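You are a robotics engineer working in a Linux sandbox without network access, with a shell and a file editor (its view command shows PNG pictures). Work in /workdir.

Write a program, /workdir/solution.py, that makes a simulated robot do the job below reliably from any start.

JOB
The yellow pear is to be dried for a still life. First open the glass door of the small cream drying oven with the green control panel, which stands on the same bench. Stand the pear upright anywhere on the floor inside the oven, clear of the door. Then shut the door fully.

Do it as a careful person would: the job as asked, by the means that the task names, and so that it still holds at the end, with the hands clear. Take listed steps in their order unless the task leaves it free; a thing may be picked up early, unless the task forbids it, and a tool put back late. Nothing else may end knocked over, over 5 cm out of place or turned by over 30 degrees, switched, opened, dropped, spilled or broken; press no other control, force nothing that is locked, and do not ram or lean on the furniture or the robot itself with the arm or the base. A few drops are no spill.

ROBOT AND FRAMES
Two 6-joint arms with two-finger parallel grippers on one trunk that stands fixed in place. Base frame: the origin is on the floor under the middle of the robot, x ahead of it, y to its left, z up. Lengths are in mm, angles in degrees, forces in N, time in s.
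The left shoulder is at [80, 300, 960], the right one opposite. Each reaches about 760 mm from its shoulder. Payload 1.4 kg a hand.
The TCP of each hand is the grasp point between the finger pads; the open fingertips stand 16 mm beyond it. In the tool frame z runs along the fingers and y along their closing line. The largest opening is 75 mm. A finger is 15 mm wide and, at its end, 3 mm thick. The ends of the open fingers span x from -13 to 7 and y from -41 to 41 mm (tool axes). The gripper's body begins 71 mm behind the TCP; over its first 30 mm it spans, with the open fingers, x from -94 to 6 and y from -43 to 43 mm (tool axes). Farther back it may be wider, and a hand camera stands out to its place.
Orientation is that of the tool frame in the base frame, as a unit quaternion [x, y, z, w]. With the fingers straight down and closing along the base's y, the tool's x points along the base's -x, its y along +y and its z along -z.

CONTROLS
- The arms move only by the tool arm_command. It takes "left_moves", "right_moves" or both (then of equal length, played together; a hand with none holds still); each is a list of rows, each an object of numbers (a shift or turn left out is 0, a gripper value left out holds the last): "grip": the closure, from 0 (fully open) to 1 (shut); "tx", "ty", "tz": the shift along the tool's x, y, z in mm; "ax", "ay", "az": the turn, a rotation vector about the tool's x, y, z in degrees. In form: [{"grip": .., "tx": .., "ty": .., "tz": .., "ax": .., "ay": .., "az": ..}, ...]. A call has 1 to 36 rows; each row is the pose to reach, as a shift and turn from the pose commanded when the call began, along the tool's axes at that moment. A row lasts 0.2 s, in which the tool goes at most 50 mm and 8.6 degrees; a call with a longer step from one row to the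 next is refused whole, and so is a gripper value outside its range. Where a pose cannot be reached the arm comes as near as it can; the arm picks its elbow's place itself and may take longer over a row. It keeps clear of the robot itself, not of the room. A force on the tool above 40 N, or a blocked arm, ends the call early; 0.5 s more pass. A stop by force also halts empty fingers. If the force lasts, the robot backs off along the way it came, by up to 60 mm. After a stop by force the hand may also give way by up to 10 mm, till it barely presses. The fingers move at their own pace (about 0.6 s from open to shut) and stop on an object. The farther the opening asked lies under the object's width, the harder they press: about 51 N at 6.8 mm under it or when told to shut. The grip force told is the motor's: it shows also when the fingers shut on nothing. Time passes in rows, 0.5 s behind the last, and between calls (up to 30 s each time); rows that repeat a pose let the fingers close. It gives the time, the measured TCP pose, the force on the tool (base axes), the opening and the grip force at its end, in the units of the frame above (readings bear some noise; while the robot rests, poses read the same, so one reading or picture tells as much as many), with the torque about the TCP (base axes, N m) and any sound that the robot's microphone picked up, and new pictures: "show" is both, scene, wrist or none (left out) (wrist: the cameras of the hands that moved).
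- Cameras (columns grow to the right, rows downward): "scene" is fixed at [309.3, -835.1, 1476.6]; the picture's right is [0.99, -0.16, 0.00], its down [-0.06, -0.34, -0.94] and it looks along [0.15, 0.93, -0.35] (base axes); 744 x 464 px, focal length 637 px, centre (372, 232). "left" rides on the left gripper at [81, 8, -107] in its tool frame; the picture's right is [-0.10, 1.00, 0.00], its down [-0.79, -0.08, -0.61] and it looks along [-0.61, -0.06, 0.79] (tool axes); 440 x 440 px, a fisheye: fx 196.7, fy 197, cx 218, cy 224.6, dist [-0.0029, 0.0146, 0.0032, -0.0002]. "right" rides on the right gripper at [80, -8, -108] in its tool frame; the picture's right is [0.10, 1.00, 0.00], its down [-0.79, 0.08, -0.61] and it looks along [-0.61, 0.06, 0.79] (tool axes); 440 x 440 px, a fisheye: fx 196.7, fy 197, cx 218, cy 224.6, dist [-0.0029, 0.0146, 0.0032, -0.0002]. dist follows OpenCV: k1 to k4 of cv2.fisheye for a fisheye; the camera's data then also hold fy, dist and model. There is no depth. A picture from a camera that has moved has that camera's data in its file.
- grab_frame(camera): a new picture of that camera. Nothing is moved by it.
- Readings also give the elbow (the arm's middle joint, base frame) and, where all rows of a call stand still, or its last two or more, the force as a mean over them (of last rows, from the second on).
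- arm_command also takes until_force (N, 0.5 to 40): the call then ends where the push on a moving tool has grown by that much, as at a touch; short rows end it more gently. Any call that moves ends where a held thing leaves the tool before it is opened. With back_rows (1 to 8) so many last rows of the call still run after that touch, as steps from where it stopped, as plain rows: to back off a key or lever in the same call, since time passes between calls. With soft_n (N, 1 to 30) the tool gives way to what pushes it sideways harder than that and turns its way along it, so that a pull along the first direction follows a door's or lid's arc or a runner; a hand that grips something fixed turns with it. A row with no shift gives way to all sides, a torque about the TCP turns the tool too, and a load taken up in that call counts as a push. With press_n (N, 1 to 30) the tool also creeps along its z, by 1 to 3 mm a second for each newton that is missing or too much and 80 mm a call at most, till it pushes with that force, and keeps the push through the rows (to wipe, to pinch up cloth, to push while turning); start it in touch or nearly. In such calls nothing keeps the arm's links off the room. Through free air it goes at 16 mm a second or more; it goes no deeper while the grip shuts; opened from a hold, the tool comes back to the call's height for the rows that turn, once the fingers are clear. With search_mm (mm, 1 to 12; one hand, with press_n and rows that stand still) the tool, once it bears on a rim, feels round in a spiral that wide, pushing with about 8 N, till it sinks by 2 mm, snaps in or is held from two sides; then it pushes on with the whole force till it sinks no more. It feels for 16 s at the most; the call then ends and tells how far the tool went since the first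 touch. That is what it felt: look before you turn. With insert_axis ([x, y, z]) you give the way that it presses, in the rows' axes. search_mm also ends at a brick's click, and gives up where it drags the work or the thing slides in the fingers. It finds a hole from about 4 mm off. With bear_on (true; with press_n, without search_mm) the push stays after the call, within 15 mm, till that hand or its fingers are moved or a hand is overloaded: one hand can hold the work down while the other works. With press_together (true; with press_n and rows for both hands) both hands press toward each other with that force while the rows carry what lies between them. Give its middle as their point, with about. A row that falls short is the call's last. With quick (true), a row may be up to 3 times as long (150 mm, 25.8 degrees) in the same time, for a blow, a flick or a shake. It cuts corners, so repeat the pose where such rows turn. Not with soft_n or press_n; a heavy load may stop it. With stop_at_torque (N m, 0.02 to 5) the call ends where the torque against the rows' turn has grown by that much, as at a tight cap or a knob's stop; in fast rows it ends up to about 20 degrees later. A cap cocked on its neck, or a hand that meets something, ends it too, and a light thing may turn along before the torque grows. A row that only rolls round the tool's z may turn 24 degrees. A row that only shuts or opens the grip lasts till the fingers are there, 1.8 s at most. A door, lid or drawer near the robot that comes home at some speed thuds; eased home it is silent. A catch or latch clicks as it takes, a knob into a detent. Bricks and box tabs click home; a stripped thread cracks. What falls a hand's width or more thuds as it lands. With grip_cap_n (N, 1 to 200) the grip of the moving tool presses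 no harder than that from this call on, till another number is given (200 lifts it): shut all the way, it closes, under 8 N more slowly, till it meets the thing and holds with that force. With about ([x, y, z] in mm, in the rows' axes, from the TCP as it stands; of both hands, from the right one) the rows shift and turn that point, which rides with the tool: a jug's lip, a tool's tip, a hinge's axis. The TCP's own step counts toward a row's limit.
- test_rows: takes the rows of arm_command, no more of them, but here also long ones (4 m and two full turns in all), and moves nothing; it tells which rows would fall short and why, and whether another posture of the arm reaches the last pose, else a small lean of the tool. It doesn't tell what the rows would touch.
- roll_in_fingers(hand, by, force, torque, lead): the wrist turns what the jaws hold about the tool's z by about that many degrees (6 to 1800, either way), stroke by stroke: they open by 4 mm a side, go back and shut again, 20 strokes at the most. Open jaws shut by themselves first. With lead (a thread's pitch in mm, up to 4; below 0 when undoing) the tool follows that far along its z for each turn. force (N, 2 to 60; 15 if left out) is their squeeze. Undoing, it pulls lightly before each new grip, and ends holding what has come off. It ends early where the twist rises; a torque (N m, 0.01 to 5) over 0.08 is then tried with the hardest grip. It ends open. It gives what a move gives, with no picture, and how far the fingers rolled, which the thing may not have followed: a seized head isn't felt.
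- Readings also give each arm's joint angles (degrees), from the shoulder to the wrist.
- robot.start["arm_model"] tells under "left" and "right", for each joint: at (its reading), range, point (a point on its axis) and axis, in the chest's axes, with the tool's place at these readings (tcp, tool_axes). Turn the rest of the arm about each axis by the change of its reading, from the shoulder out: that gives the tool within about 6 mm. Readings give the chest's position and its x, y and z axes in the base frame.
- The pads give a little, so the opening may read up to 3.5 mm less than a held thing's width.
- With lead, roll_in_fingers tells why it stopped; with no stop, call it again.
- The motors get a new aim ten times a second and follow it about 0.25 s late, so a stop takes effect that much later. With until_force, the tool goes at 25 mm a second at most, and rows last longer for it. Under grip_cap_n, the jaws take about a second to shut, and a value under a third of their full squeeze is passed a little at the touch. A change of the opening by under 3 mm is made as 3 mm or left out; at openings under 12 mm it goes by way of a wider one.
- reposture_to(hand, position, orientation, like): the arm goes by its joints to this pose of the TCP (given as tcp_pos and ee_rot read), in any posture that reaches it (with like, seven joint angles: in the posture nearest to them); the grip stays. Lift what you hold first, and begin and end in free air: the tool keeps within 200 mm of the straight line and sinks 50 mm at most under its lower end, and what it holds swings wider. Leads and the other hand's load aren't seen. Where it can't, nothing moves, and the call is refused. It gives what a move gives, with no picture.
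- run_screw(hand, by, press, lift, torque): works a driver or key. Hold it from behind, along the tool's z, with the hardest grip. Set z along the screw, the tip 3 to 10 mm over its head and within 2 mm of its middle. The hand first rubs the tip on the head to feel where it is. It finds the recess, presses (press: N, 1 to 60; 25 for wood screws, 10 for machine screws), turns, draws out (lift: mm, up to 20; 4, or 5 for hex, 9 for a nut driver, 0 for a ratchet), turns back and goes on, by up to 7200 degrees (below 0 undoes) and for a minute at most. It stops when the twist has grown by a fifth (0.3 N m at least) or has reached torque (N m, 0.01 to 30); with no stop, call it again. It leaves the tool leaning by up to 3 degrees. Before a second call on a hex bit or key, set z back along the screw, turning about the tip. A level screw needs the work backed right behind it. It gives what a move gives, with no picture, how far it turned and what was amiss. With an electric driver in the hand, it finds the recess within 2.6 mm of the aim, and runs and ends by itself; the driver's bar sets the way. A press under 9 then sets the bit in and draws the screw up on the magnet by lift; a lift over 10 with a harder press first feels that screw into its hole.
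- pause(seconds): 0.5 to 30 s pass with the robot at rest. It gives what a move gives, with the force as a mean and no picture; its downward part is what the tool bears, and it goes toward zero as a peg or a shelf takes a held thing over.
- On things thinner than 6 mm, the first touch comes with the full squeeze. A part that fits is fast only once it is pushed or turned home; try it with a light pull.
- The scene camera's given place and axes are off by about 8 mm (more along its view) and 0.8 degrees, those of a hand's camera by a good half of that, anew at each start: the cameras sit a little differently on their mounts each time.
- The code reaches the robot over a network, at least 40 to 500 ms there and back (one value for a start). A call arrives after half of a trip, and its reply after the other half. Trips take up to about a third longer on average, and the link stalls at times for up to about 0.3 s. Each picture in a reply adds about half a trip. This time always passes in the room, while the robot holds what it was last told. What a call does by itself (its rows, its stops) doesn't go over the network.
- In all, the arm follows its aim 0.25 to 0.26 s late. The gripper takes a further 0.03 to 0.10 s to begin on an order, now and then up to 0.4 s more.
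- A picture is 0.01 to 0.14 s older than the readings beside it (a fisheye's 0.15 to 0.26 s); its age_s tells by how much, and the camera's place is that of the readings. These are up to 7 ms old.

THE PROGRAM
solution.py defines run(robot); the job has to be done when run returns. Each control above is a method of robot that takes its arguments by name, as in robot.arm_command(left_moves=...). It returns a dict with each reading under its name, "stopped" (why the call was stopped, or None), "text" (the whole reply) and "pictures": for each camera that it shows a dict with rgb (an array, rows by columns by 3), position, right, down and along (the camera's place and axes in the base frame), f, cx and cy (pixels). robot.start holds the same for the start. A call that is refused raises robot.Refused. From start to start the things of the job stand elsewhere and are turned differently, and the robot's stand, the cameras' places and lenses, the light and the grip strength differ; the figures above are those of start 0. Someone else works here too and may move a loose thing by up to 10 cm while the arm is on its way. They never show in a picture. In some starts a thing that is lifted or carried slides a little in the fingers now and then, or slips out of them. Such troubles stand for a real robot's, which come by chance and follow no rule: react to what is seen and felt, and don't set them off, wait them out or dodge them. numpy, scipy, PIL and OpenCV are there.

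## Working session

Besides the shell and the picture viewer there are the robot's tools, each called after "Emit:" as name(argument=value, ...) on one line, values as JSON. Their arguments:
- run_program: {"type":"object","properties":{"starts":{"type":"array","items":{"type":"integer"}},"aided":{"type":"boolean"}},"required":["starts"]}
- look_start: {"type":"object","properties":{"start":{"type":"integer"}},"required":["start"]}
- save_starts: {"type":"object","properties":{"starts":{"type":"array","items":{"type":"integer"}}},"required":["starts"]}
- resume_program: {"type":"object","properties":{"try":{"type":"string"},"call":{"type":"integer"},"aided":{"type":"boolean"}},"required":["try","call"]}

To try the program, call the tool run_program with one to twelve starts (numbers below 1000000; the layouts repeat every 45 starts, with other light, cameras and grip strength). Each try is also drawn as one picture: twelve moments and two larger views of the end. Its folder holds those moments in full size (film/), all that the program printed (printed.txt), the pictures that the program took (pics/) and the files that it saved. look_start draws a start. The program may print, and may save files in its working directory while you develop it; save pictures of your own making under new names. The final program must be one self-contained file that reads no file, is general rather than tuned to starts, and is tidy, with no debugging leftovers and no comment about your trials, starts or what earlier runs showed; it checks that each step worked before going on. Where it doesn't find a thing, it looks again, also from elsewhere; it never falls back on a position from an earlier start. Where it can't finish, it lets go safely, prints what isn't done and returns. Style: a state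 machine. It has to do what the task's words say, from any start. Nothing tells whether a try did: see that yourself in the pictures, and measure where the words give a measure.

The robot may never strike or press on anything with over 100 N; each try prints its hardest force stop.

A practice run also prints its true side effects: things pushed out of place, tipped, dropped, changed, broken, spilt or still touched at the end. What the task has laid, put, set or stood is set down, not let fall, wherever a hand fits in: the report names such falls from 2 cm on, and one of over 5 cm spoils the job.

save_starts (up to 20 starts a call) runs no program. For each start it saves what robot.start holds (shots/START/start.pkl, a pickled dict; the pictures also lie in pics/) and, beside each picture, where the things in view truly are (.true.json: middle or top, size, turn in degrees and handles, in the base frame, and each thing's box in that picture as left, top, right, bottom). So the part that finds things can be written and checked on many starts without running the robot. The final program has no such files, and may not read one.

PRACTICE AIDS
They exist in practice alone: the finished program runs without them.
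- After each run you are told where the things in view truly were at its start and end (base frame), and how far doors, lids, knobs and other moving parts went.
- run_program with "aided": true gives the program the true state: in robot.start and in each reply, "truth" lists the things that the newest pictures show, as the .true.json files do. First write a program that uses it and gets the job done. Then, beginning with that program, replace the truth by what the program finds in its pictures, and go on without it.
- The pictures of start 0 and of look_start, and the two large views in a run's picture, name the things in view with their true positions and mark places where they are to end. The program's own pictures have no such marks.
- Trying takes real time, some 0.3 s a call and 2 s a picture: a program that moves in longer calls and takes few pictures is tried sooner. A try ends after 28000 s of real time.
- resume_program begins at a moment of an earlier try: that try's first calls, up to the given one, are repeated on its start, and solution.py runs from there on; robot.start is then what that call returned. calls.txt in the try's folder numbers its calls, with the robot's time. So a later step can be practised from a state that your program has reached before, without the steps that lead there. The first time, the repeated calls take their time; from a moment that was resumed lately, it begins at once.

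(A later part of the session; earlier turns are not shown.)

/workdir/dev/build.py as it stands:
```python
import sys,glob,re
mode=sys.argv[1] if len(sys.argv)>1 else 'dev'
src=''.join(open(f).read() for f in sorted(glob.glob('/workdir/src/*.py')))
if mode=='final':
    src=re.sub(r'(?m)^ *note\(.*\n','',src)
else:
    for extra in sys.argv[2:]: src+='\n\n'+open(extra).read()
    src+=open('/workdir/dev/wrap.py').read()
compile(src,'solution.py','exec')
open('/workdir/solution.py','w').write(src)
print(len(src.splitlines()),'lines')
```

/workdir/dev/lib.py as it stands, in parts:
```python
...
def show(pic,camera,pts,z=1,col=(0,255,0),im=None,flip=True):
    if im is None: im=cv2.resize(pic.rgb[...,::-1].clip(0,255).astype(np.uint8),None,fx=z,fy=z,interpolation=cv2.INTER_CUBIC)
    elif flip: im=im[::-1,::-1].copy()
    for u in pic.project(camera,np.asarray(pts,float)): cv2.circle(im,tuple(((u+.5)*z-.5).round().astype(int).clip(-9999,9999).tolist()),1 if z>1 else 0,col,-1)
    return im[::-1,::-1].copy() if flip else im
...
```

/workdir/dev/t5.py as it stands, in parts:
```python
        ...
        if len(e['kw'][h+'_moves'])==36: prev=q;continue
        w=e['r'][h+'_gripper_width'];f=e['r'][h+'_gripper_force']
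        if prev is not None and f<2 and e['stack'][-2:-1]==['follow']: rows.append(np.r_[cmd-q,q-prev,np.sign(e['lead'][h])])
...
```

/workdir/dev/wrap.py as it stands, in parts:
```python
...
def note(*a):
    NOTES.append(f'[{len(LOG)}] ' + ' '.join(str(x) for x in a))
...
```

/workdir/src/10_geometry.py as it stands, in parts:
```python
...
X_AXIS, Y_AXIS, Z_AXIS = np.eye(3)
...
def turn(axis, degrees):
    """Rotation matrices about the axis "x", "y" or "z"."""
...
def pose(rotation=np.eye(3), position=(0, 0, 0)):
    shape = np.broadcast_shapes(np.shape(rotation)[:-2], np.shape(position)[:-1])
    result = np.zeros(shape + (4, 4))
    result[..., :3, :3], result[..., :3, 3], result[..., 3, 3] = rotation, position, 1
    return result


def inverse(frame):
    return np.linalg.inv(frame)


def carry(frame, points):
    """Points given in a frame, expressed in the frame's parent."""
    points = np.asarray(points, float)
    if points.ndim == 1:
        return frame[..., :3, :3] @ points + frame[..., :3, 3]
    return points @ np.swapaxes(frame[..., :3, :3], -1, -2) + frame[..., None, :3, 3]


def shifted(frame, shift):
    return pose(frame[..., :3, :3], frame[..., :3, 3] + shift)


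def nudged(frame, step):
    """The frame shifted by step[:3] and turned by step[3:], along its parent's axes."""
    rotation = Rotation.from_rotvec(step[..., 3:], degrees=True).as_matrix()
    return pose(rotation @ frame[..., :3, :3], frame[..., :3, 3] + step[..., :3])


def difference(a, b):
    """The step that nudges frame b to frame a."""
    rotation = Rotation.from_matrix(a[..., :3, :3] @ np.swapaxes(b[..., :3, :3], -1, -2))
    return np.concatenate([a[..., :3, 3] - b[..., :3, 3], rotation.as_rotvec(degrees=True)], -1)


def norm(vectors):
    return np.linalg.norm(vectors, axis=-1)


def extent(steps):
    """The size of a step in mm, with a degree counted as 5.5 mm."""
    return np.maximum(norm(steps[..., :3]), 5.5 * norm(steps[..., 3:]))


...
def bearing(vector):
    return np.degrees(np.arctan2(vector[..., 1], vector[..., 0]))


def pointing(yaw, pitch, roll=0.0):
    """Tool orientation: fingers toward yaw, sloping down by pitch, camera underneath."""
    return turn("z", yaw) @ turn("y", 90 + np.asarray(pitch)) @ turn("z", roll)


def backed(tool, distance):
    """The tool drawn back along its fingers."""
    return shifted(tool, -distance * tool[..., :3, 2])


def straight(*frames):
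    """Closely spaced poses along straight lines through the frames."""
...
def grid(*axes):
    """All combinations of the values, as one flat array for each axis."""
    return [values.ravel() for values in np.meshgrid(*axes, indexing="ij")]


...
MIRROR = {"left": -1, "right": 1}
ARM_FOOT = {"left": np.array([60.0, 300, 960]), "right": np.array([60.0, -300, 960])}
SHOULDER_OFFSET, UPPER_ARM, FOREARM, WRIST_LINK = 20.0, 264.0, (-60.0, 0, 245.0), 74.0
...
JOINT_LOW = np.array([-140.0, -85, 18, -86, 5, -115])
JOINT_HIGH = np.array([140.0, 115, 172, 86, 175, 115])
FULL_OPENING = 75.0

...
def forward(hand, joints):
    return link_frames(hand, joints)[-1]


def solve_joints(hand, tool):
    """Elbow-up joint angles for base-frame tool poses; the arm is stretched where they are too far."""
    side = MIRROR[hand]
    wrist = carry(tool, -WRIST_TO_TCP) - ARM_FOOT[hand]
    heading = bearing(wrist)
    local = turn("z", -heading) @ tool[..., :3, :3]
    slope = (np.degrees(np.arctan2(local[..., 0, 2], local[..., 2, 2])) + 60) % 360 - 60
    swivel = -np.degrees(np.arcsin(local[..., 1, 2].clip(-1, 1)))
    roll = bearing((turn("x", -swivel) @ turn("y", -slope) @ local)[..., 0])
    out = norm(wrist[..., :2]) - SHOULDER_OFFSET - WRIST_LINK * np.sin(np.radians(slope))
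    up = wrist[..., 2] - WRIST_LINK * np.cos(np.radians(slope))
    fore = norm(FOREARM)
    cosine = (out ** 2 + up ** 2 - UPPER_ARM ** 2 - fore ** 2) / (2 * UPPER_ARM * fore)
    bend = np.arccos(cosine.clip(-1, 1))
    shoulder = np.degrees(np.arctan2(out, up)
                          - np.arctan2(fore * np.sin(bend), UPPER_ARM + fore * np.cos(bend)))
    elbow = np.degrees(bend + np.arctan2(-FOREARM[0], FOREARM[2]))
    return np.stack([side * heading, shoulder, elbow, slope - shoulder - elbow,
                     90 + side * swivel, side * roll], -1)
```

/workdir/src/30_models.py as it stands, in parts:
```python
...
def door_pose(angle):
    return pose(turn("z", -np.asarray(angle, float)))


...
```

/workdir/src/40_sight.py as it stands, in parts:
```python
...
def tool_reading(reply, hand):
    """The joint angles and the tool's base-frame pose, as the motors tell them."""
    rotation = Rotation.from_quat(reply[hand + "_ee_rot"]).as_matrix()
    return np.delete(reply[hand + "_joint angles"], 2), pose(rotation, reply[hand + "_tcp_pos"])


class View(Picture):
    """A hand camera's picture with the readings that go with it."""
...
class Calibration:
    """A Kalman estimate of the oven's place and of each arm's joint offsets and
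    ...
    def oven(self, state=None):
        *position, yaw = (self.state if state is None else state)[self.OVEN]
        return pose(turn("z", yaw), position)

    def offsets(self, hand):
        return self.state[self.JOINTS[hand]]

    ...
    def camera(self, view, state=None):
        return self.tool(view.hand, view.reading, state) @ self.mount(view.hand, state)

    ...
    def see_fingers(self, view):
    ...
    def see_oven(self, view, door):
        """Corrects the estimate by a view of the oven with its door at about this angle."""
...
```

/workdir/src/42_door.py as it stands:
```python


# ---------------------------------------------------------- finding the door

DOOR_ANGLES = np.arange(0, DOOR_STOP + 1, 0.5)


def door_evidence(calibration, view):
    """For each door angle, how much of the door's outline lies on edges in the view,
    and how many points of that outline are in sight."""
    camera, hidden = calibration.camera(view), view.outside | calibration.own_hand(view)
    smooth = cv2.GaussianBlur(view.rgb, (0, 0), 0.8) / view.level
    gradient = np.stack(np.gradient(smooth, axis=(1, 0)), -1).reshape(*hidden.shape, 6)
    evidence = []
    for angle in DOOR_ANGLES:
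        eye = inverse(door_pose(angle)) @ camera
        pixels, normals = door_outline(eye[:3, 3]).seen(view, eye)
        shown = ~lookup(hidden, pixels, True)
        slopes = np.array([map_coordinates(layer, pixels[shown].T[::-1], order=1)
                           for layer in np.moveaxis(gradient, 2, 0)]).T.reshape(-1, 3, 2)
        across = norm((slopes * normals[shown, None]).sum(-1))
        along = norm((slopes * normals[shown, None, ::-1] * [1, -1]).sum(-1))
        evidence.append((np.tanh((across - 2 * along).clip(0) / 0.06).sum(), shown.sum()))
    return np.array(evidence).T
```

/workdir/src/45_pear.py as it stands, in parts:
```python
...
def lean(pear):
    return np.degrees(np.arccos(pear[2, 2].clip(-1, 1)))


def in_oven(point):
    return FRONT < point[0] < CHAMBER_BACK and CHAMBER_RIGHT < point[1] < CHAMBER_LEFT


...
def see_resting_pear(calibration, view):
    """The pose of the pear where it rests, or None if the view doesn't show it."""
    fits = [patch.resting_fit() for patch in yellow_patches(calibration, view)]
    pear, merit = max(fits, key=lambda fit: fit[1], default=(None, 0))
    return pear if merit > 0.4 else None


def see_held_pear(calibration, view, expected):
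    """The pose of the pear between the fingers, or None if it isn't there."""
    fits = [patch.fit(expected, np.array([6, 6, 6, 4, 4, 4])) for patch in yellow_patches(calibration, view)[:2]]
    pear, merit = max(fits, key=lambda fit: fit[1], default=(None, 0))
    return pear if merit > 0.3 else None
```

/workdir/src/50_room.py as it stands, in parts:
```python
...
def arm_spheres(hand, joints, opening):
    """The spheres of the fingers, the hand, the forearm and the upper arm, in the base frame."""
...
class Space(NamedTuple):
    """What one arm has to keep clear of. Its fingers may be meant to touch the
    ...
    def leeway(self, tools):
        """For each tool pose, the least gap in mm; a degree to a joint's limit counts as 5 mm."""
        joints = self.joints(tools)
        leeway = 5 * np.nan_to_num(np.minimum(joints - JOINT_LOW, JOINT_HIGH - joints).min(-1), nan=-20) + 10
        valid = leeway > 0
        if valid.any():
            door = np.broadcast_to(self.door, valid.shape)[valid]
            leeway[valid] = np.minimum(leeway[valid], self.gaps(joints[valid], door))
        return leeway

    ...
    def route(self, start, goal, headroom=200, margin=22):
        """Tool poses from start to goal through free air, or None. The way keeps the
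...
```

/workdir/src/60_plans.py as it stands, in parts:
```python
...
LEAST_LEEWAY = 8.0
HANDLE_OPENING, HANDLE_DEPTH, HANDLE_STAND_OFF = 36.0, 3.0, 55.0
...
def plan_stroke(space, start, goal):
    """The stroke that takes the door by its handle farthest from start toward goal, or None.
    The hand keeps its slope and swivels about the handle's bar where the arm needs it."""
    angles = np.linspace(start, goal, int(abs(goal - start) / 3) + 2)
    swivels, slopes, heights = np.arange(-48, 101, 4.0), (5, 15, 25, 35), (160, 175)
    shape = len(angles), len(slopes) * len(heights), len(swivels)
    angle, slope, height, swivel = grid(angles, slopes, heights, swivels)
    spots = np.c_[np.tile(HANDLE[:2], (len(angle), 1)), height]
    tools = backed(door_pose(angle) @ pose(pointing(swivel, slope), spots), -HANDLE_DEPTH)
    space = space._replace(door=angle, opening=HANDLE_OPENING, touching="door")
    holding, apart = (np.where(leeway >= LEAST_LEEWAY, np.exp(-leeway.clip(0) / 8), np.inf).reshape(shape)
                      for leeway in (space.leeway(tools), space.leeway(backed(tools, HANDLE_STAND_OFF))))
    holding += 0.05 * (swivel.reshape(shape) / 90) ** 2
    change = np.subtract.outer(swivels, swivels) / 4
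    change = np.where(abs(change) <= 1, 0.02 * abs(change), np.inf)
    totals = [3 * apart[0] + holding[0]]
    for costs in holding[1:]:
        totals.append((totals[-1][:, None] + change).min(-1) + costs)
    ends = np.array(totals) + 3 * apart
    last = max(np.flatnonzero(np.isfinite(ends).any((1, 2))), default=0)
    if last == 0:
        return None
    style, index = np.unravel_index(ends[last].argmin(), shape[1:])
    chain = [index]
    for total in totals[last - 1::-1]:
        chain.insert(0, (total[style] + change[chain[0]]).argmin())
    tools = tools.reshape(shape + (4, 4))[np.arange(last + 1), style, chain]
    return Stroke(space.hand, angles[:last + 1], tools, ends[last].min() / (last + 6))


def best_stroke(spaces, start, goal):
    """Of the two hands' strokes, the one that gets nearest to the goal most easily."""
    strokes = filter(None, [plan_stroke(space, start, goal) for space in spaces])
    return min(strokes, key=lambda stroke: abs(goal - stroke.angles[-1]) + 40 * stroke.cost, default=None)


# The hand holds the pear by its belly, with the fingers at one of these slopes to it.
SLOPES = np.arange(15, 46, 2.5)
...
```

```bash
cd /workdir && python - <<'EOF'
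p='src/42_door.py';s=open(p).read()
s+='''

def see_door(calibration, views, expected, within):
    """The door's angle, sought so many degrees round the expected one; None if it doesn't show."""
    on_edges, in_sight = sum(door_evidence(calibration, view) for view in views)
    off = abs(DOOR_ANGLES - expected)
    merits = (on_edges / (in_sight + 15) + 0.08 * np.exp(-(off / 4) ** 2)) * (off <= within)
    return DOOR_ANGLES[merits.argmax()] if merits.max() > 0.5 else None
'''
open(p,'w').write(s)

p='src/50_room.py';s=open(p).read()
s=s.replace('''        """For each tool pose, the least gap in mm; a degree to a joint's limit counts as 5 mm."""
        joints = self.joints(tools)
        leeway = 5 * np.nan_to_num(np.minimum(joints - JOINT_LOW, JOINT_HIGH - joints).min(-1), nan=-20) + 10
        valid = leeway > 0
''','''        """For each tool pose, the least gap in mm, with the room left in the joints counted as a gap."""
        joints = self.joints(tools)
        spare_reach = 516 * (1 - np.cos(np.radians(joints[:, 2] - STRETCHED_ELBOW) / 2))
        leeway = np.minimum(10 + 5 * np.minimum(joints - JOINT_LOW, JOINT_HIGH - joints).min(-1), 2 * spare_reach)
        valid = leeway > 0
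''')
open(p,'w').write(s)
p='src/10_geometry.py';s=open(p).read()
s=s.replace("FULL_OPENING = 75.0","STRETCHED_ELBOW = np.degrees(np.arctan2(-FOREARM[0], FOREARM[2]))\nFULL_OPENING = 75.0")
s=s.replace("elbow = np.degrees(bend + np.arctan2(-FOREARM[0], FOREARM[2]))","elbow = np.degrees(bend) + STRETCHED_ELBOW")
open(p,'w').write(s)

p='src/60_plans.py';s=open(p).read()
s=s.replace('''    last = max(np.flatnonzero(np.isfinite(ends).any((1, 2))), default=0)
    if last == 0:
        return None
''','''    reached = np.flatnonzero(np.isfinite(ends).any((1, 2)))
    if len(angles) - 1 not in reached:
        reached = reached[:-2]  # short of the arm's limits, so that a hand can take over there
    last = max(reached, default=0)
    if last == 0:
        return None
''')
a=s.index("# The hand holds the pear by its belly")
s=s[:a]+'''# A grasp is the tool's pose in the pear's frame. The hand takes the pear by its belly.
GRASPS = pose(pointing(0, np.arange(15, 46, 2.5)))
STAND_OFF = 60.0
SWING_RADIUS = 368.0


def ease(space, tools):
    """How well the open hand fits at these poses round the pear's belly; under 0 if it doesn't."""
    space = space._replace(opening=FULL_OPENING, touching="pear")
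    leeway = np.minimum(space.leeway(tools), space.leeway(backed(tools, STAND_OFF)))
    swivel = space.joints(tools)[:, 4] - 90
    return np.where(leeway >= LEAST_LEEWAY, 10 + np.minimum(leeway, 22) - (swivel / 25) ** 2, -1)


def best_for_each(grasps, tools, merits):
    """For each grasp, the best of its tool poses and that pose's merit."""
    merits = merits.reshape(len(grasps), -1)
    return tools.reshape(len(grasps), -1, 4, 4)[np.arange(len(grasps)), merits.argmax(1)], merits.max(1)


def picks(space, pear):
    grasp, spin = grid(np.arange(len(GRASPS)), np.arange(0, 360, 7.5))
    tools = pear @ pose(turn("z", spin)) @ GRASPS[grasp]
    return best_for_each(GRASPS, tools, ease(space._replace(pear=pear), tools))


class Site(NamedTuple):
    """Spots for the standing pear's belly, each with a penalty."""

    spots: np.ndarray
    penalties: np.ndarray

    def placings(self, space, grasps=GRASPS):
        grasp, spot, swivel = grid(np.arange(len(grasps)), np.arange(len(self.spots)), np.arange(-45, 46, 15))
        ahead = bearing(self.spots - carry(inverse(space.oven), ARM_FOOT[space.hand]))
        tools = pose(turn("z", ahead[spot] + swivel), self.spots[spot]) @ grasps[grasp]
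        merits = ease(space._replace(pear=None), tools)
        return best_for_each(grasps, tools, np.where(merits < 0, -1, (merits - self.penalties[spot]).clip(0)))


def oven_site():
    x, y = grid([66, 74, 82, 92], np.arange(-235, -74, 20))
    return Site(np.c_[x, y, np.full(len(x), FLOOR + BELLY)], 0.2 * (92 - x) + 0.02 * abs(y + 158))


def bench_spots():
    """Spots on the bare bench before the oven that the door doesn't sweep."""
    x, y = grid(BENCH_EDGE + np.array([58, 72, 86, 105, 130]), np.arange(-385, -294, 30))
    spots = np.c_[x, y, np.full(len(x), BELLY)]
    return spots[norm(spots[:, :2]) > SWING_RADIUS + 20]


class Transfer(NamedTuple):
    merit: float
    hand: str
    pick: np.ndarray
    place: np.ndarray


def best_transfer(spaces, pear, placings):
    """The best pick that goes with one of each hand's placings, or None."""
    transfers = []
    for space, (places, place_merits) in zip(spaces, placings):
        if place_merits.max() >= 0:
            tools, merits = picks(space, pear)
            merits = np.where(np.minimum(merits, place_merits) < 0, -1, merits + place_merits)
            best = merits.argmax()
            transfers.append(Transfer(merits[best], space.hand, tools[best], places[best]))
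    return max((each for each in transfers if each.merit >= 0), key=lambda each: each.merit, default=None)
'''
open(p,'w').write(s)
EOF
cat > src/70_arm.py <<'EOF'


# -------------------------------------------------------------------- moving

FAST, CAREFUL, SLOW = 36.0, 18.0, 7.0  # mm in a row of 0.2 s
FRICTION_LAG = np.array([0.2, 0.55, 0.4, 0.5, 0.3, 0.25])  # degrees that each joint stops short
PEAR_SAG = np.array([0, 0.1, 0.1, 0.37, 0.37, 0.37])  # degrees that it gives, per mm/degree of lever


class Setback(Exception):
    """A step didn't work out; the program lets go, looks again and decides anew."""


class Arm:
    """Moves one hand through poses given in the oven's frame."""

    def __init__(self, robot, hand, calibration):
        self.robot, self.hand, self.calibration = robot, hand, calibration
        self.reply, self.loaded = robot.start, False
        self.aim_at_reading()

    def reading(self):
        return tool_reading(self.reply, self.hand)

    def joints(self):
        return self.reading()[0] + self.calibration.offsets(self.hand)

    def tool(self):
        return self.calibration.tool(self.hand, self.reading())

    def aimed_tool(self):
        return self.calibration.tool(self.hand, (self.aimed_joints, forward(self.hand, self.aimed_joints)))

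    def opening(self):
        return self.reply[self.hand + "_gripper_width"]

    def aim_at_reading(self):
        self.aimed_joints, self.command = self.reading()
        self.rub, self.trim = np.zeros((2, 6))

    def synchronise(self):
        """Makes the pose that the arm stands in its commanded one, which rows count from."""
        joints, tool = self.reading()
        self.reply = self.robot.reposture_to(hand=self.hand, position=self.reply[self.hand + "_tcp_pos"],
                                             orientation=self.reply[self.hand + "_ee_rot"],
                                             like=self.reply[self.hand + "_joint angles"])
        self.aimed_joints, self.command = joints, tool
        self.rub, self.trim = np.zeros((2, 6))

    def send(self, commands, extra=(), **options):
        """Plays base-frame poses as rows; False if the robot stopped on the way."""
        for first in range(0, len(commands), 36):
            part = commands[first:first + 36]
            rows = [dict(zip(("tx", "ty", "tz", "ax", "ay", "az"), step.tolist()), **dict(extra))
                    for step in difference(inverse(self.command) @ part, np.eye(4))]
            self.reply = self.robot.arm_command(**{self.hand + "_moves": rows}, **options)
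            self.command = part[-1]
            if self.reply["stopped"]:
                self.aim_at_reading()
                return False
        return True

    def follow(self, tools, speed, **options):
        """Goes through the poses, easing in and out. Each joint's command leads by
        what friction and the pear's weight take away."""
        joints = solve_joints(self.hand, self.calibration.oven() @ tools) - self.calibration.offsets(self.hand)
        leads = np.zeros(joints.shape) + self.trim
        for lead, change in zip(leads, np.diff(joints, axis=0, prepend=self.aimed_joints[None])):
            self.rub = (self.rub + 5 * change).clip(-FRICTION_LAG, FRICTION_LAG)
            lead += self.rub
        if self.loaded:
            heights = forward(self.hand, joints[:, None] + np.eye(7, 6))[..., 2, 3]
            leads += PEAR_SAG * (heights[:, :6] - heights[:, 6:])
        self.aimed_joints = joints[-1]
        commands = forward(self.hand, (joints + leads).clip(JOINT_LOW - 2, JOINT_HIGH + 2))
        commands = np.concatenate([self.command[None], commands])
        steps = difference(commands[1:], commands[:-1])
        progress = np.r_[0, np.cumsum(extent(steps) + 1e-6)]
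        rows = np.arange(1, int(progress[-1] / speed) + 4)
        paces = np.minimum(rows, rows[::-1]).clip(0, 3)
        at = np.interp(np.cumsum(paces) / paces.sum() * progress[-1], progress, np.arange(len(commands)))
        index = at.astype(int).clip(0, len(steps) - 1)
        return self.send(nudged(commands[index], steps[index] * (at - index)[:, None]), **options)

    def go(self, tools, speed):
        if not self.follow(tools, speed):
            raise Setback(f"the {self.hand} arm was {self.reply['stopped']}")

    def go_straight(self, goal, speed):
        self.go(straight(self.aimed_tool(), goal), speed)

    def settle(self, sideways):
        """Makes up for what the soft joints have fallen short, till the tool is within so many
        mm of its aim along the fingers' closing line and within 4 mm otherwise."""
        goal, joints = self.aimed_tool(), self.aimed_joints
        for _ in range(3):
            miss = (inverse(goal) @ self.tool())[:3, 3]
            if abs(miss[1]) < sideways and norm(miss) < 4:
                return
            self.aimed_joints = self.reading()[0]
            self.trim = (self.trim + 0.8 * (joints - self.aimed_joints)).clip(-2, 2)
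            self.go(goal[None], SLOW)

    def set_fingers(self, opening, force=200):
        self.send(np.repeat(self.command[None], 4, 0), {"grip": 1 - opening / FULL_OPENING}, grip_cap_n=force)

    def look(self):
        self.send(np.repeat(self.command[None], 2, 0), show="wrist")
        return View(self.reply, self.hand)
EOF
cat > src/80_job.py <<'EOF'


# ------------------------------------------------------------------- the job

OTHER = {"left": "right", "right": "left"}
PEAR_GRIP = 36
MOST_STATES, MOST_SETBACKS = 90, 10


class Impossible(Exception):
    """The job can't be finished."""


class Job:
    """The state machine: each state is a method that returns the next state."""

    def __init__(self, robot):
        self.robot, self.calibration = robot, Calibration(robot.start)
        self.arms = {hand: Arm(robot, hand, self.calibration) for hand in MIRROR}
        self.door, self.pear, self.held = 0.0, None, None
        self.busy = self.stroke = self.transfer = self.site = None
        self.pressed_home = True

    def run(self):
        state, setbacks = self.find_oven, 0
        try:
            for _ in range(MOST_STATES):
                note('STATE', state.__name__, self.arms['left'].reply['clock'])
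                try:
                    state = state()
                except (Setback, self.robot.Refused) as setback:
                    print(f"Setback in {state.__name__}: {setback}")
                    state, setbacks = self.let_go, setbacks + 1
                if state is None:
                    return print("Done: the pear stands in the oven and the door is shut.")
                if setbacks > MOST_SETBACKS:
                    break
            raise Impossible("too many tries have failed")
        except Impossible as reason:
            self.give_up(reason)

    # ---- looking and getting about

    def space(self, hand, **changes):
        other = self.arms[OTHER[hand]]
        spheres = np.concatenate(arm_spheres(other.hand, other.joints(), FULL_OPENING))
        return Space(hand, self.calibration.oven(), spheres, self.arms[hand].opening(),
                     self.door, self.pear, self.held)._replace(**changes)

    def spaces(self, **changes):
        return [self.space(hand, **changes) for hand in MIRROR]

    def lookout(self, hand, heading, slope=30):
        """The arm drawn in and raised, its camera facing this way."""
        tool = pose(turn("z", heading), ARM_FOOT[hand]) @ pose(pointing(0, slope), (230, 0, 160))
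        return inverse(self.calibration.oven()) @ tool

    def travel(self, arm, goal, speed=FAST, headroom=200):
        way = self.space(arm.hand).route(arm.aimed_tool(), goal, headroom)
        if way is None:
            raise Setback(f"no free way for the {arm.hand} arm")
        arm.trim[:] = 0
        arm.go(way, speed)

    def withdraw(self, arm):
        target = carry(self.calibration.oven(), (-100, -250, 0))
        goal = self.lookout(arm.hand, np.clip(bearing(target - ARM_FOOT[arm.hand]), -45, 45))
        if extent(difference(goal, arm.tool())) > 30:
            self.travel(arm, goal)

    def observe(self, arm):
        view = arm.look()
        note('observe', arm.hand, 'miss', difference(arm.tool(), arm.aimed_tool())[:3], 'corr', _correction(self, view))
        self.calibration.see_oven(view, self.door)
        return view

    def sight_pear(self, views):
        """The resting pear's pose from the nearest of the views that show it, or None."""
        sightings = [(norm(pear[:3, 3] - self.calibration.camera(view)[:3, 3]), pear) for view in views
                     for pear in [see_resting_pear(self.calibration, view)] if pear is not None]
        note('sight', [(int(d), str(p[:3, 3]), int(lean(p))) for d, p in sightings])
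        return min(sightings, key=lambda sighting: sighting[0], default=(0, None))[1]

    def pear_is_in(self):
        return (self.pear is not None and lean(self.pear) < 15 and in_oven(self.pear[:3, 3])
                and self.pear[0, 3] > FRONT + PEAR_RADIUS + 6)

    # ---- states

    def find_oven(self):
        for arm in self.arms.values():
            self.calibration.see_fingers(View(self.robot.start, arm.hand))
            raised = pose(pointing(0, 72), ARM_FOOT[arm.hand] + (235, 0, 45))
            arm.go(straight(arm.aimed_tool(), raised, self.lookout(arm.hand, 0)), FAST)
            arm.synchronise()
        for heading in (0, 40, -40):
            for arm in self.arms.values():
                if heading:
                    arm.go_straight(self.lookout(arm.hand, heading), FAST)
            if self.calibration.find_oven([arm.look() for arm in self.arms.values()]):
                return self.survey
        raise Impossible("the oven wasn't found")

    def survey(self):
        """With both hands clear, sees how the door and the pear stand."""
        for arm in sorted(self.arms.values(), key=lambda arm: arm is not self.busy):
            self.withdraw(arm)
        self.busy = None
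        views = [self.observe(arm) for arm in self.arms.values()]
        seen = see_door(self.calibration, views, self.door, DOOR_STOP)
        note('door seen', seen, 'expected', self.door)
        if seen is not None and abs(seen - self.door) > 3:
            self.door, self.pressed_home = seen, False
        pear = self.sight_pear(views)
        if pear is None and not (self.pear_is_in() and self.door < 60):
            return self.search_pear
        self.pear = self.pear if pear is None else pear
        return self.decide

    def search_pear(self):
        for arm in self.arms.values():
            self.busy = arm
            for heading, slope in ((0, 55), (-45, 55), (45, 55), (-20, 15), (20, 15)):
                self.travel(arm, self.lookout(arm.hand, heading, slope))
                pear = self.sight_pear([self.observe(arm)])
                if pear is not None:
                    self.pear = pear
                    self.withdraw(arm)
                    return self.decide
            self.withdraw(arm)
        self.pear = None
        raise Impossible("the pear wasn't found")

    def decide(self):
        if self.pear_is_in():
            return None if self.pressed_home else self.plan_door(-1)
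        trials = [(angle, [oven_site().placings(space) for space in self.spaces(door=angle)])
                  for angle in (self.door, 87, 94, 102) if angle >= 70]
        merits = [max(merits.max() for _, merits in placings) for _, placings in trials]
        if max(merits) < 0:
            raise Impossible("neither arm reaches into the oven")
        wanted, placings = next(trial for trial, merit in zip(trials, merits)
                                if merit >= max(merits) - (3 if trial[0] == self.door else 0.5))
        spaces = self.spaces(door=wanted)
        self.transfer, self.site = best_transfer(spaces, self.pear, placings), oven_site()
        note('wanted', wanted, np.round(merits), 'direct', self.transfer and round(self.transfer.merit))
        if self.transfer is not None and norm(self.pear[:2, 3]) > SWING_RADIUS:
            return self.take_pear if wanted == self.door else self.plan_door(wanted)
        if self.transfer is not None and wanted == self.door:
            return self.take_pear
        spots = bench_spots()
        onward = [best_transfer(spaces, pose(position=spot), placings) for spot in spots]
        usable = [transfer is not None for transfer in onward]
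        if any(usable):
            penalties = np.array([64 - transfer.merit for transfer in onward if transfer is not None])
            self.site = Site(spots[usable], penalties + 0.1 * (BENCH_EDGE + 90 - spots[usable, 0]).clip(0))
            self.transfer = best_transfer(self.spaces(), self.pear, [self.site.placings(s) for s in self.spaces()])
            if self.transfer is not None:
                return self.take_pear
        raise Impossible("no hand can take the pear where it is")

    def plan_door(self, goal):
        self.stroke = best_stroke(self.spaces(), self.door, max(goal, 0))
        if self.stroke is None:
            raise Impossible("no hand can move the door from where it is")
        note('stroke', self.stroke.hand, self.stroke.angles[[0, -1]], round(self.stroke.cost, 2))
        return self.take_handle

    def take_handle(self):
        arm = self.busy = self.arms[self.stroke.hand]
        arm.set_fingers(HANDLE_OPENING)
        self.travel(arm, backed(self.stroke.tools[0], HANDLE_STAND_OFF))
        view = self.observe(arm)
        if self.door > 3:
            seen = see_door(self.calibration, [view], self.door, 8)
            note('door near', seen, 'expected', self.door)
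            if seen is None:
                raise Setback("the door isn't where it was")
            self.stroke = self.stroke._replace(tools=door_pose(np.linspace(seen - self.door, 0, len(self.stroke.tools)))
                                               @ self.stroke.tools)
            self.door = seen
        arm.go_straight(self.stroke.tools[0], CAREFUL)
        arm.settle(3)
        arm.set_fingers(0)
        if not 5 < arm.opening() < 14:
            raise Setback("the fingers have missed the handle")
        pear = self.sight_pear([self.observe(self.arms[OTHER[arm.hand]])])
        if pear is not None and norm(pear[:2, 3] - self.pear[:2, 3]) > 25:
            self.pear = pear
            raise Setback("the pear has been moved")
        return self.swing_door

    def swing_door(self):
        arm, (_, angles, tools, _) = self.busy, self.stroke
        ajar, self.pressed_home = angles < 10, False
        turning_point = np.flatnonzero(ajar != ajar[0])[:1]
        try:
            for part in np.split(np.arange(len(angles)), turning_point):
                arm.go(straight(arm.aimed_tool(), *tools[part]), SLOW if ajar[part[0]] else CAREFUL)
            if angles[-1] == 0:
                arm.follow(straight(tools[-1], shifted(tools[-1], 14 * X_AXIS)), 2.5, until_force=28)
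        finally:
            handle = carry(arm.tool(), -HANDLE_DEPTH * Z_AXIS)
            self.door = max((bearing(HANDLE) - bearing(handle) + 90) % 360 - 90, 0)
            note('door by hand', round(self.door, 1), handle, arm.reply[arm.hand + '_ft_force'], arm.opening(), arm.reply['stopped'])
        if arm.opening() < 5:
            raise Setback("the handle has slipped from the fingers")
        if angles[-1] == 0 and self.door < 2:
            self.door, self.pressed_home = 0.0, True
        return self.let_go

    def take_pear(self):
        arm = self.busy = self.arms[self.transfer.hand]
        pick = self.transfer.pick
        arm.set_fingers(FULL_OPENING)
        distances = [distance for distance in (130, STAND_OFF)
                     if self.space(arm.hand, touching="pear").leeway(backed(pick, distance)[None]) > LEAST_LEEWAY]
        for distance in distances or [STAND_OFF]:
            self.travel(arm, backed(pick, distance))
            pear = self.sight_pear([self.observe(arm)])
            if pear is None:
                raise Setback("the pear isn't where it was")
            shift, self.pear = pear[:3, 3] - self.pear[:3, 3], pear
            if norm(shift) > 25:
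                raise Setback("the pear has been moved")
            pick = shifted(pick, shift)
        arm.go_straight(backed(pick, 36), CAREFUL)
        arm.settle(1.2)
        arm.go_straight(pick, SLOW)
        arm.settle(2)
        arm.set_fingers(0, PEAR_GRIP)
        note('gripped', arm.opening(), (inverse(arm.tool()) @ self.pear)[:3, 3])
        if not 54 < arm.opening() < 69:
            raise Setback("the fingers have missed the pear's belly")
        standing = self.pear if lean(self.pear) > 15 else pose(position=self.pear[:3, 3])
        self.held, self.pear = inverse(arm.tool()) @ standing, None
        self.held[1, 3] = 0
        arm.loaded = True
        return self.carry_pear

    def check_grip(self, arm):
        pear = see_held_pear(self.calibration, self.observe(arm), arm.tool() @ self.held)
        note('held', arm.opening(), pear is not None and difference(inverse(arm.tool()) @ pear, self.held))
        if arm.opening() < 50 or pear is None:
            raise Setback("the pear has slipped")
        self.held = inverse(arm.tool()) @ pear

    def placing(self, arm):
        """Where the hand stands the pear up, as it now sits in the fingers."""
        grasp = inverse(self.held)
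        grasp = pose(turn("z", -bearing(np.cross(grasp[:3, 1], Z_AXIS)))) @ grasp
        tilts = np.array([0, -3, 3, -6, 6, -10, 10])
        tools, merits = self.site.placings(self.space(arm.hand, held=None), pose(turn("y", tilts)) @ grasp)
        if merits.max() < 0:
            raise Setback("the pear sits askew in the fingers")
        best = np.where(merits < 0, -np.inf, merits - 0.7 * abs(tilts)).argmax()
        note('placing', tools[best, :3, 3], tilts[best], merits)
        return tools[best]

    def carry_pear(self):
        arm = self.busy
        into_oven = in_oven(self.site.spots[0])
        arm.go_straight(shifted(arm.aimed_tool(), 42 * Z_AXIS), SLOW)
        self.check_grip(arm)
        place = self.placing(arm)
        if into_oven:
            before = shifted(place, 20 * Z_AXIS - (place[0, 3] + 50) * place[:3, 2] * [1, 1, 0] / place[0, 2])
            self.travel(arm, before, CAREFUL, headroom=0)
            self.check_grip(arm)
            place = self.placing(arm)
        self.travel(arm, shifted(place, (18 if into_oven else 30) * Z_AXIS), CAREFUL, headroom=0)
        self.transfer = self.transfer._replace(place=place)
        return self.set_pear_down

    def set_pear_down(self):
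        arm = self.busy
        self.check_grip(arm)
        place = self.placing(arm)
        arm.go_straight(shifted(place, 12 * Z_AXIS), SLOW)
        arm.settle(4)
        arm.go_straight(place, SLOW)
        note('down', difference(arm.tool(), place))
        arm.loaded = False
        arm.go_straight(shifted(place, -2 * Z_AXIS), 4)
        note('unloaded', difference(arm.tool(), place))
        self.pear, self.held = arm.tool() @ self.held, None
        return self.let_go

    def let_go(self):
        """Frees the hand that has been at work and draws it back a little."""
        arm = self.busy
        if arm is None:
            return self.survey
        if self.held is not None and arm.opening() > 50:
            self.lower_pear(arm)
        self.held, arm.loaded = None, False
        if arm.opening() < HANDLE_OPENING - 5 or HANDLE_OPENING + 5 < arm.opening() < FULL_OPENING - 4:
            arm.follow(arm.tool()[None], SLOW)
            arm.set_fingers(HANDLE_OPENING if norm(arm.tool()[:3, 3] - carry(door_pose(self.door), HANDLE)) < 50
                            else FULL_OPENING)
        here = arm.aimed_tool()
        if self.space(arm.hand).leeway(backed(here, STAND_OFF)[None]) > 0:
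            arm.go_straight(backed(here, STAND_OFF), SLOW * 1.5)
        return self.survey

    def lower_pear(self, arm):
        """Lowers the held pear onto what is under it."""
        pear = arm.tool() @ self.held
        drop = carry(pear, PEAR_RINGS)[..., 2].min() - FLOOR * in_oven(pear[:3, 3])
        arm.follow(straight(arm.tool(), shifted(arm.tool(), -drop * Z_AXIS)), SLOW, until_force=15)
        self.pear = arm.tool() @ self.held

    def give_up(self, reason):
        try:
            self.let_go()
            if self.busy is not None:
                self.withdraw(self.busy)
        except (Setback, self.robot.Refused) as setback:
            print(f"The hand couldn't be drawn back: {setback}")
        undone = ["the pear doesn't stand in the oven"] * (not self.pear_is_in())
        undone += ["the door isn't shut"] * (not self.pressed_home)
        print(f"Not done, as {reason}: {' and '.join(undone) or 'the end state is unchecked'}.")


def run(robot):
    Job(robot).run()
EOF
cat >> dev/wrap.py <<'EOF'
def _correction(job, view):
    import copy
    c = copy.deepcopy(job.calibration); a = c.camera(view); ok = c.see_oven(view, job.door)
    return difference(c.camera(view), a) if ok else None
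EOF
python dev/build.py dev
```

```text
1454 lines
```

Emit:
run_program(starts=[0,19], aided=true)

```text
start 0: the program ran to its end; ended at 3 s after 1 calls; force stops 0; side effects: none; picture: runs/009_start0/film.png
truly, at the start (base frame, mm): drying cabinet door middle [690.0, 114.0, 1050.0], turned to 0.0 degrees (shut 0.0, open 115.0); pear middle [546.0, 50.0, 928.0], turned 142.0 degrees; hare transfer film middle [451.0, -325.0, 880.0], turned -90.0 degrees; bird film negative middle [456.0, 285.0, 880.0], turned -91.0 degrees; cream coaster blank middle [456.0, -210.0, 882.0], turned -90.0 degrees; boat transfer film middle [451.0, -435.0, 880.0], turned -90.0 degrees; cyanotype sheet middle [461.0, 460.0, 880.0], turned -90.0 degrees; white coaster blank middle [478.0, -548.0, 882.0], turned 0.0 degrees; plate bench left drawer middle [609.0, -158.0, 760.0], slid to 0.0 (shut 0.0, open 360.0); orange polymer plate middle [461.0, 640.0, 881.0], turned -88.0 degrees; heat press die middle [656.0, -450.0, 964.0], slid to 0.0 (shut 0.0, open 24.0); heat press power switch middle [576.0, -588.0, 920.0], turned to 0.0 degrees (shut 0.0, open 90.0); screen squeegee middle [458.0, -670.0, 891.0], turned -90.0 degrees; plate bench far left drawer middle [609.0, 527.0, 760.0], slid to 0.0 (shut 0.0, open 360.0); exposure unit start button middle [626.0, 550.0, 975.0], slid to -0.0 (shut 0.0, open 4.0); heat press middle [689.0, -492.0, 990.0], turned -90.0 degrees
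truly, at the end (base frame, mm): drying cabinet door middle [690.0, 114.0, 1050.0], turned to 0.0 degrees (shut 0.0, open 115.0); pear middle [546.0, 50.0, 928.0], turned 142.0 degrees; hare transfer film middle [451.0, -325.0, 880.0], turned -90.0 degrees; cream coaster blank middle [456.0, -210.0, 882.0], turned -90.0 degrees; boat transfer film middle [451.0, -435.0, 880.0], turned -90.0 degrees; white coaster blank middle [478.0, -548.0, 882.0], turned 0.0 degrees; bird film negative middle [456.0, 285.0, 880.0], turned -91.0 degrees; plate bench left drawer middle [609.0, -158.0, 760.0], slid to 0.0 (shut 0.0, open 360.0); cyanotype sheet middle [461.0, 460.0, 880.0], turned -90.0 degrees; heat press die middle [656.0, -450.0, 964.0], slid to 0.0 (shut 0.0, open 24.0); heat press power switch middle [576.0, -588.0, 920.0], turned to 0.0 degrees (shut 0.0, open 90.0); screen squeegee middle [458.0, -670.0, 891.0], turned -90.0 degrees; heat press middle [689.0, -492.0, 990.0], turned -90.0 degrees; drying cabinet power switch middle [685.0, -85.0, 980.0], turned to 0.0 degrees (shut 0.0, open 90.0); heat press lever middle [593.0, -450.0, 1194.0], turned to -0.0 degrees (shut 0.0, open 42.0)
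truly, parts that move: drying cabinet door turns from 0 (shut) to 115 (open) degrees: 0 at the start, 0 to 0 on the way, 0 at the end; plate bench left drawer slides from 0 (shut) to 360 (open) mm: 0 at the start, 0 to 0 on the way, 0 at the end; heat press die slides from 0 (shut) to 24 (open) mm: 0 at the start, 0 to 0 on the way, 0 at the end; heat press power switch turns from 0 (shut) to 90 (open) degrees: 0 at the start, 0 to 0 on the way, 0 at the end; plate bench far left drawer slides from 0 (shut) to 360 (open) mm: 0 at the start, 0 to 0 on the way, 0 at the end; exposure unit start button slides from 0 (shut) to 4 (open) mm: -0 at the start, -0 to -0 on the way, -0 at the end; drying cabinet power switch turns from 0 (shut) to 90 (open) degrees: 0 at the start, 0 to 0 on the way, 0 at the end; heat press lever turns from 0 (shut) to 42 (open) degrees: -0 at the start, -0 to -0 on the way, -0 at the end
^^^^^^^^^^^^^^^^^^^^^^^^^^^^^^^^^^^^^^^^^^^^^^^
  File "solution.py", line 1058, in go
    if not self.follow(tools, speed):
           ~~~~~~~~~~~^^^^^^^^^^^^^^
  File "solution.py", line 1055, in follow
    return self.send(nudged(commands[index], steps[index] * (at - index)[:, None]), **options)
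           ~~~~~~~~~^^^^^^^^^^^^^^^^^^^^^^^^^^^^^^^^^^^^^^^^^^^^^^^^^^^^^^^^^^^^^^^^^^^^^^^^^^
  File "solution.py", line 1028, in send
    self.reply = self.robot.arm_command(**{self.hand + "_moves": rows}, **options)
                 ~~~~~~~~~~~~~~~~~~~~~~^^^^^^^^^^^^^^^^^^^^^^^^^^^^^^^^^^^^^^^^^^^
  File "solution.py", line 1431, in call
    aimed={h: a.aimed_joints.copy() for h, a in job.arms.items()}, lead={h: a.lead.copy() for h, a in job.arms.items()})
                                                                            ^^^^^^
AttributeError: 'Arm' object has no attribute 'lead'

start 19: the program ran to its end; ended at 3 s after 1 calls; force stops 0; side effects: none; picture: runs/009_start19/film.png
truly, at the start (base frame, mm): drying cabinet door middle [690.0, 114.0, 1050.0], turned to 0.0 degrees (shut 0.0, open 115.0); pear middle [471.0, -109.0, 928.0], turned 84.0 degrees; hare transfer film middle [451.0, -325.0, 880.0], turned -90.0 degrees; bird film negative middle [456.0, 285.0, 880.0], turned -91.0 degrees; cream coaster blank middle [456.0, -210.0, 882.0], turned -90.0 degrees; boat transfer film middle [451.0, -435.0, 880.0], turned -90.0 degrees; cyanotype sheet middle [461.0, 460.0, 880.0], turned -90.0 degrees; white coaster blank middle [478.0, -548.0, 882.0], turned 0.0 degrees; plate bench left drawer middle [609.0, -158.0, 760.0], slid to 0.0 (shut 0.0, open 360.0); orange polymer plate middle [461.0, 640.0, 881.0], turned -88.0 degrees; heat press die middle [656.0, -450.0, 964.0], slid to 0.0 (shut 0.0, open 24.0); heat press power switch middle [576.0, -588.0, 920.0], turned to 0.0 degrees (shut 0.0, open 90.0); plate bench far left drawer middle [609.0, 527.0, 760.0], slid to 0.0 (shut 0.0, open 360.0); screen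 squeegee middle [458.0, -670.0, 891.0], turned -90.0 degrees; exposure unit start button middle [626.0, 550.0, 975.0], slid to -0.0 (shut 0.0, open 4.0); heat press middle [689.0, -492.0, 990.0], turned -90.0 degrees
truly, at the end (base frame, mm): drying cabinet door middle [690.0, 114.0, 1050.0], turned to 0.0 degrees (shut 0.0, open 115.0); pear middle [471.0, -109.0, 928.0], turned 84.0 degrees; hare transfer film middle [451.0, -325.0, 880.0], turned -90.0 degrees; cream coaster blank middle [456.0, -210.0, 882.0], turned -90.0 degrees; boat transfer film middle [451.0, -435.0, 880.0], turned -90.0 degrees; bird film negative middle [456.0, 285.0, 880.0], turned -91.0 degrees; white coaster blank middle [478.0, -548.0, 882.0], turned 0.0 degrees; cyanotype sheet middle [461.0, 460.0, 880.0], turned -90.0 degrees; plate bench left drawer middle [609.0, -158.0, 760.0], slid to 0.0 (shut 0.0, open 360.0); heat press die middle [656.0, -450.0, 964.0], slid to 0.0 (shut 0.0, open 24.0); heat press power switch middle [576.0, -588.0, 920.0], turned to 0.0 degrees (shut 0.0, open 90.0); screen squeegee middle [458.0, -670.0, 891.0], turned -90.0 degrees; exposure unit start button middle [626.0, 550.0, 975.0], slid to -0.0 (shut 0.0, open 4.0); heat press middle [689.0, -492.0, 990.0], turned -90.0 degrees; orange polymer plate middle [461.0, 640.0, 881.0], turned -88.0 degrees; drying cabinet power switch middle [685.0, -85.0, 980.0], turned to 0.0 degrees (shut 0.0, open 90.0)
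truly, parts that move: drying cabinet door turns from 0 (shut) to 115 (open) degrees: 0 at the start, 0 to 0 on the way, 0 at the end; plate bench left drawer slides from 0 (shut) to 360 (open) mm: 0 at the start, 0 to 0 on the way, 0 at the end; heat press die slides from 0 (shut) to 24 (open) mm: 0 at the start, 0 to 0 on the way, 0 at the end; heat press power switch turns from 0 (shut) to 90 (open) degrees: 0 at the start, 0 to 0 on the way, 0 at the end; plate bench far left drawer slides from 0 (shut) to 360 (open) mm: 0 at the start, 0 to 0 on the way, 0 at the end; exposure unit start button slides from 0 (shut) to 4 (open) mm: -0 at the start, -0 to -0 on the way, -0 at the end; drying cabinet power switch turns from 0 (shut) to 90 (open) degrees: 0 at the start, 0 to 0 on the way, 0 at the end
^^^^^^^^^^^^^^^^^^^^^^^^^^^^^^^^^^^^^^^^^^^^^^^
  File "solution.py", line 1058, in go
    if not self.follow(tools, speed):
           ~~~~~~~~~~~^^^^^^^^^^^^^^
  File "solution.py", line 1055, in follow
    return self.send(nudged(commands[index], steps[index] * (at - index)[:, None]), **options)
           ~~~~~~~~~^^^^^^^^^^^^^^^^^^^^^^^^^^^^^^^^^^^^^^^^^^^^^^^^^^^^^^^^^^^^^^^^^^^^^^^^^^
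  File "solution.py", line 1028, in send
    self.reply = self.robot.arm_command(**{self.hand + "_moves": rows}, **options)
                 ~~~~~~~~~~~~~~~~~~~~~~^^^^^^^^^^^^^^^^^^^^^^^^^^^^^^^^^^^^^^^^^^^
  File "solution.py", line 1431, in call
    aimed={h: a.aimed_joints.copy() for h, a in job.arms.items()}, lead={h: a.lead.copy() for h, a in job.arms.items()})
                                                                            ^^^^^^
AttributeError: 'Arm' object has no attribute 'lead'
```

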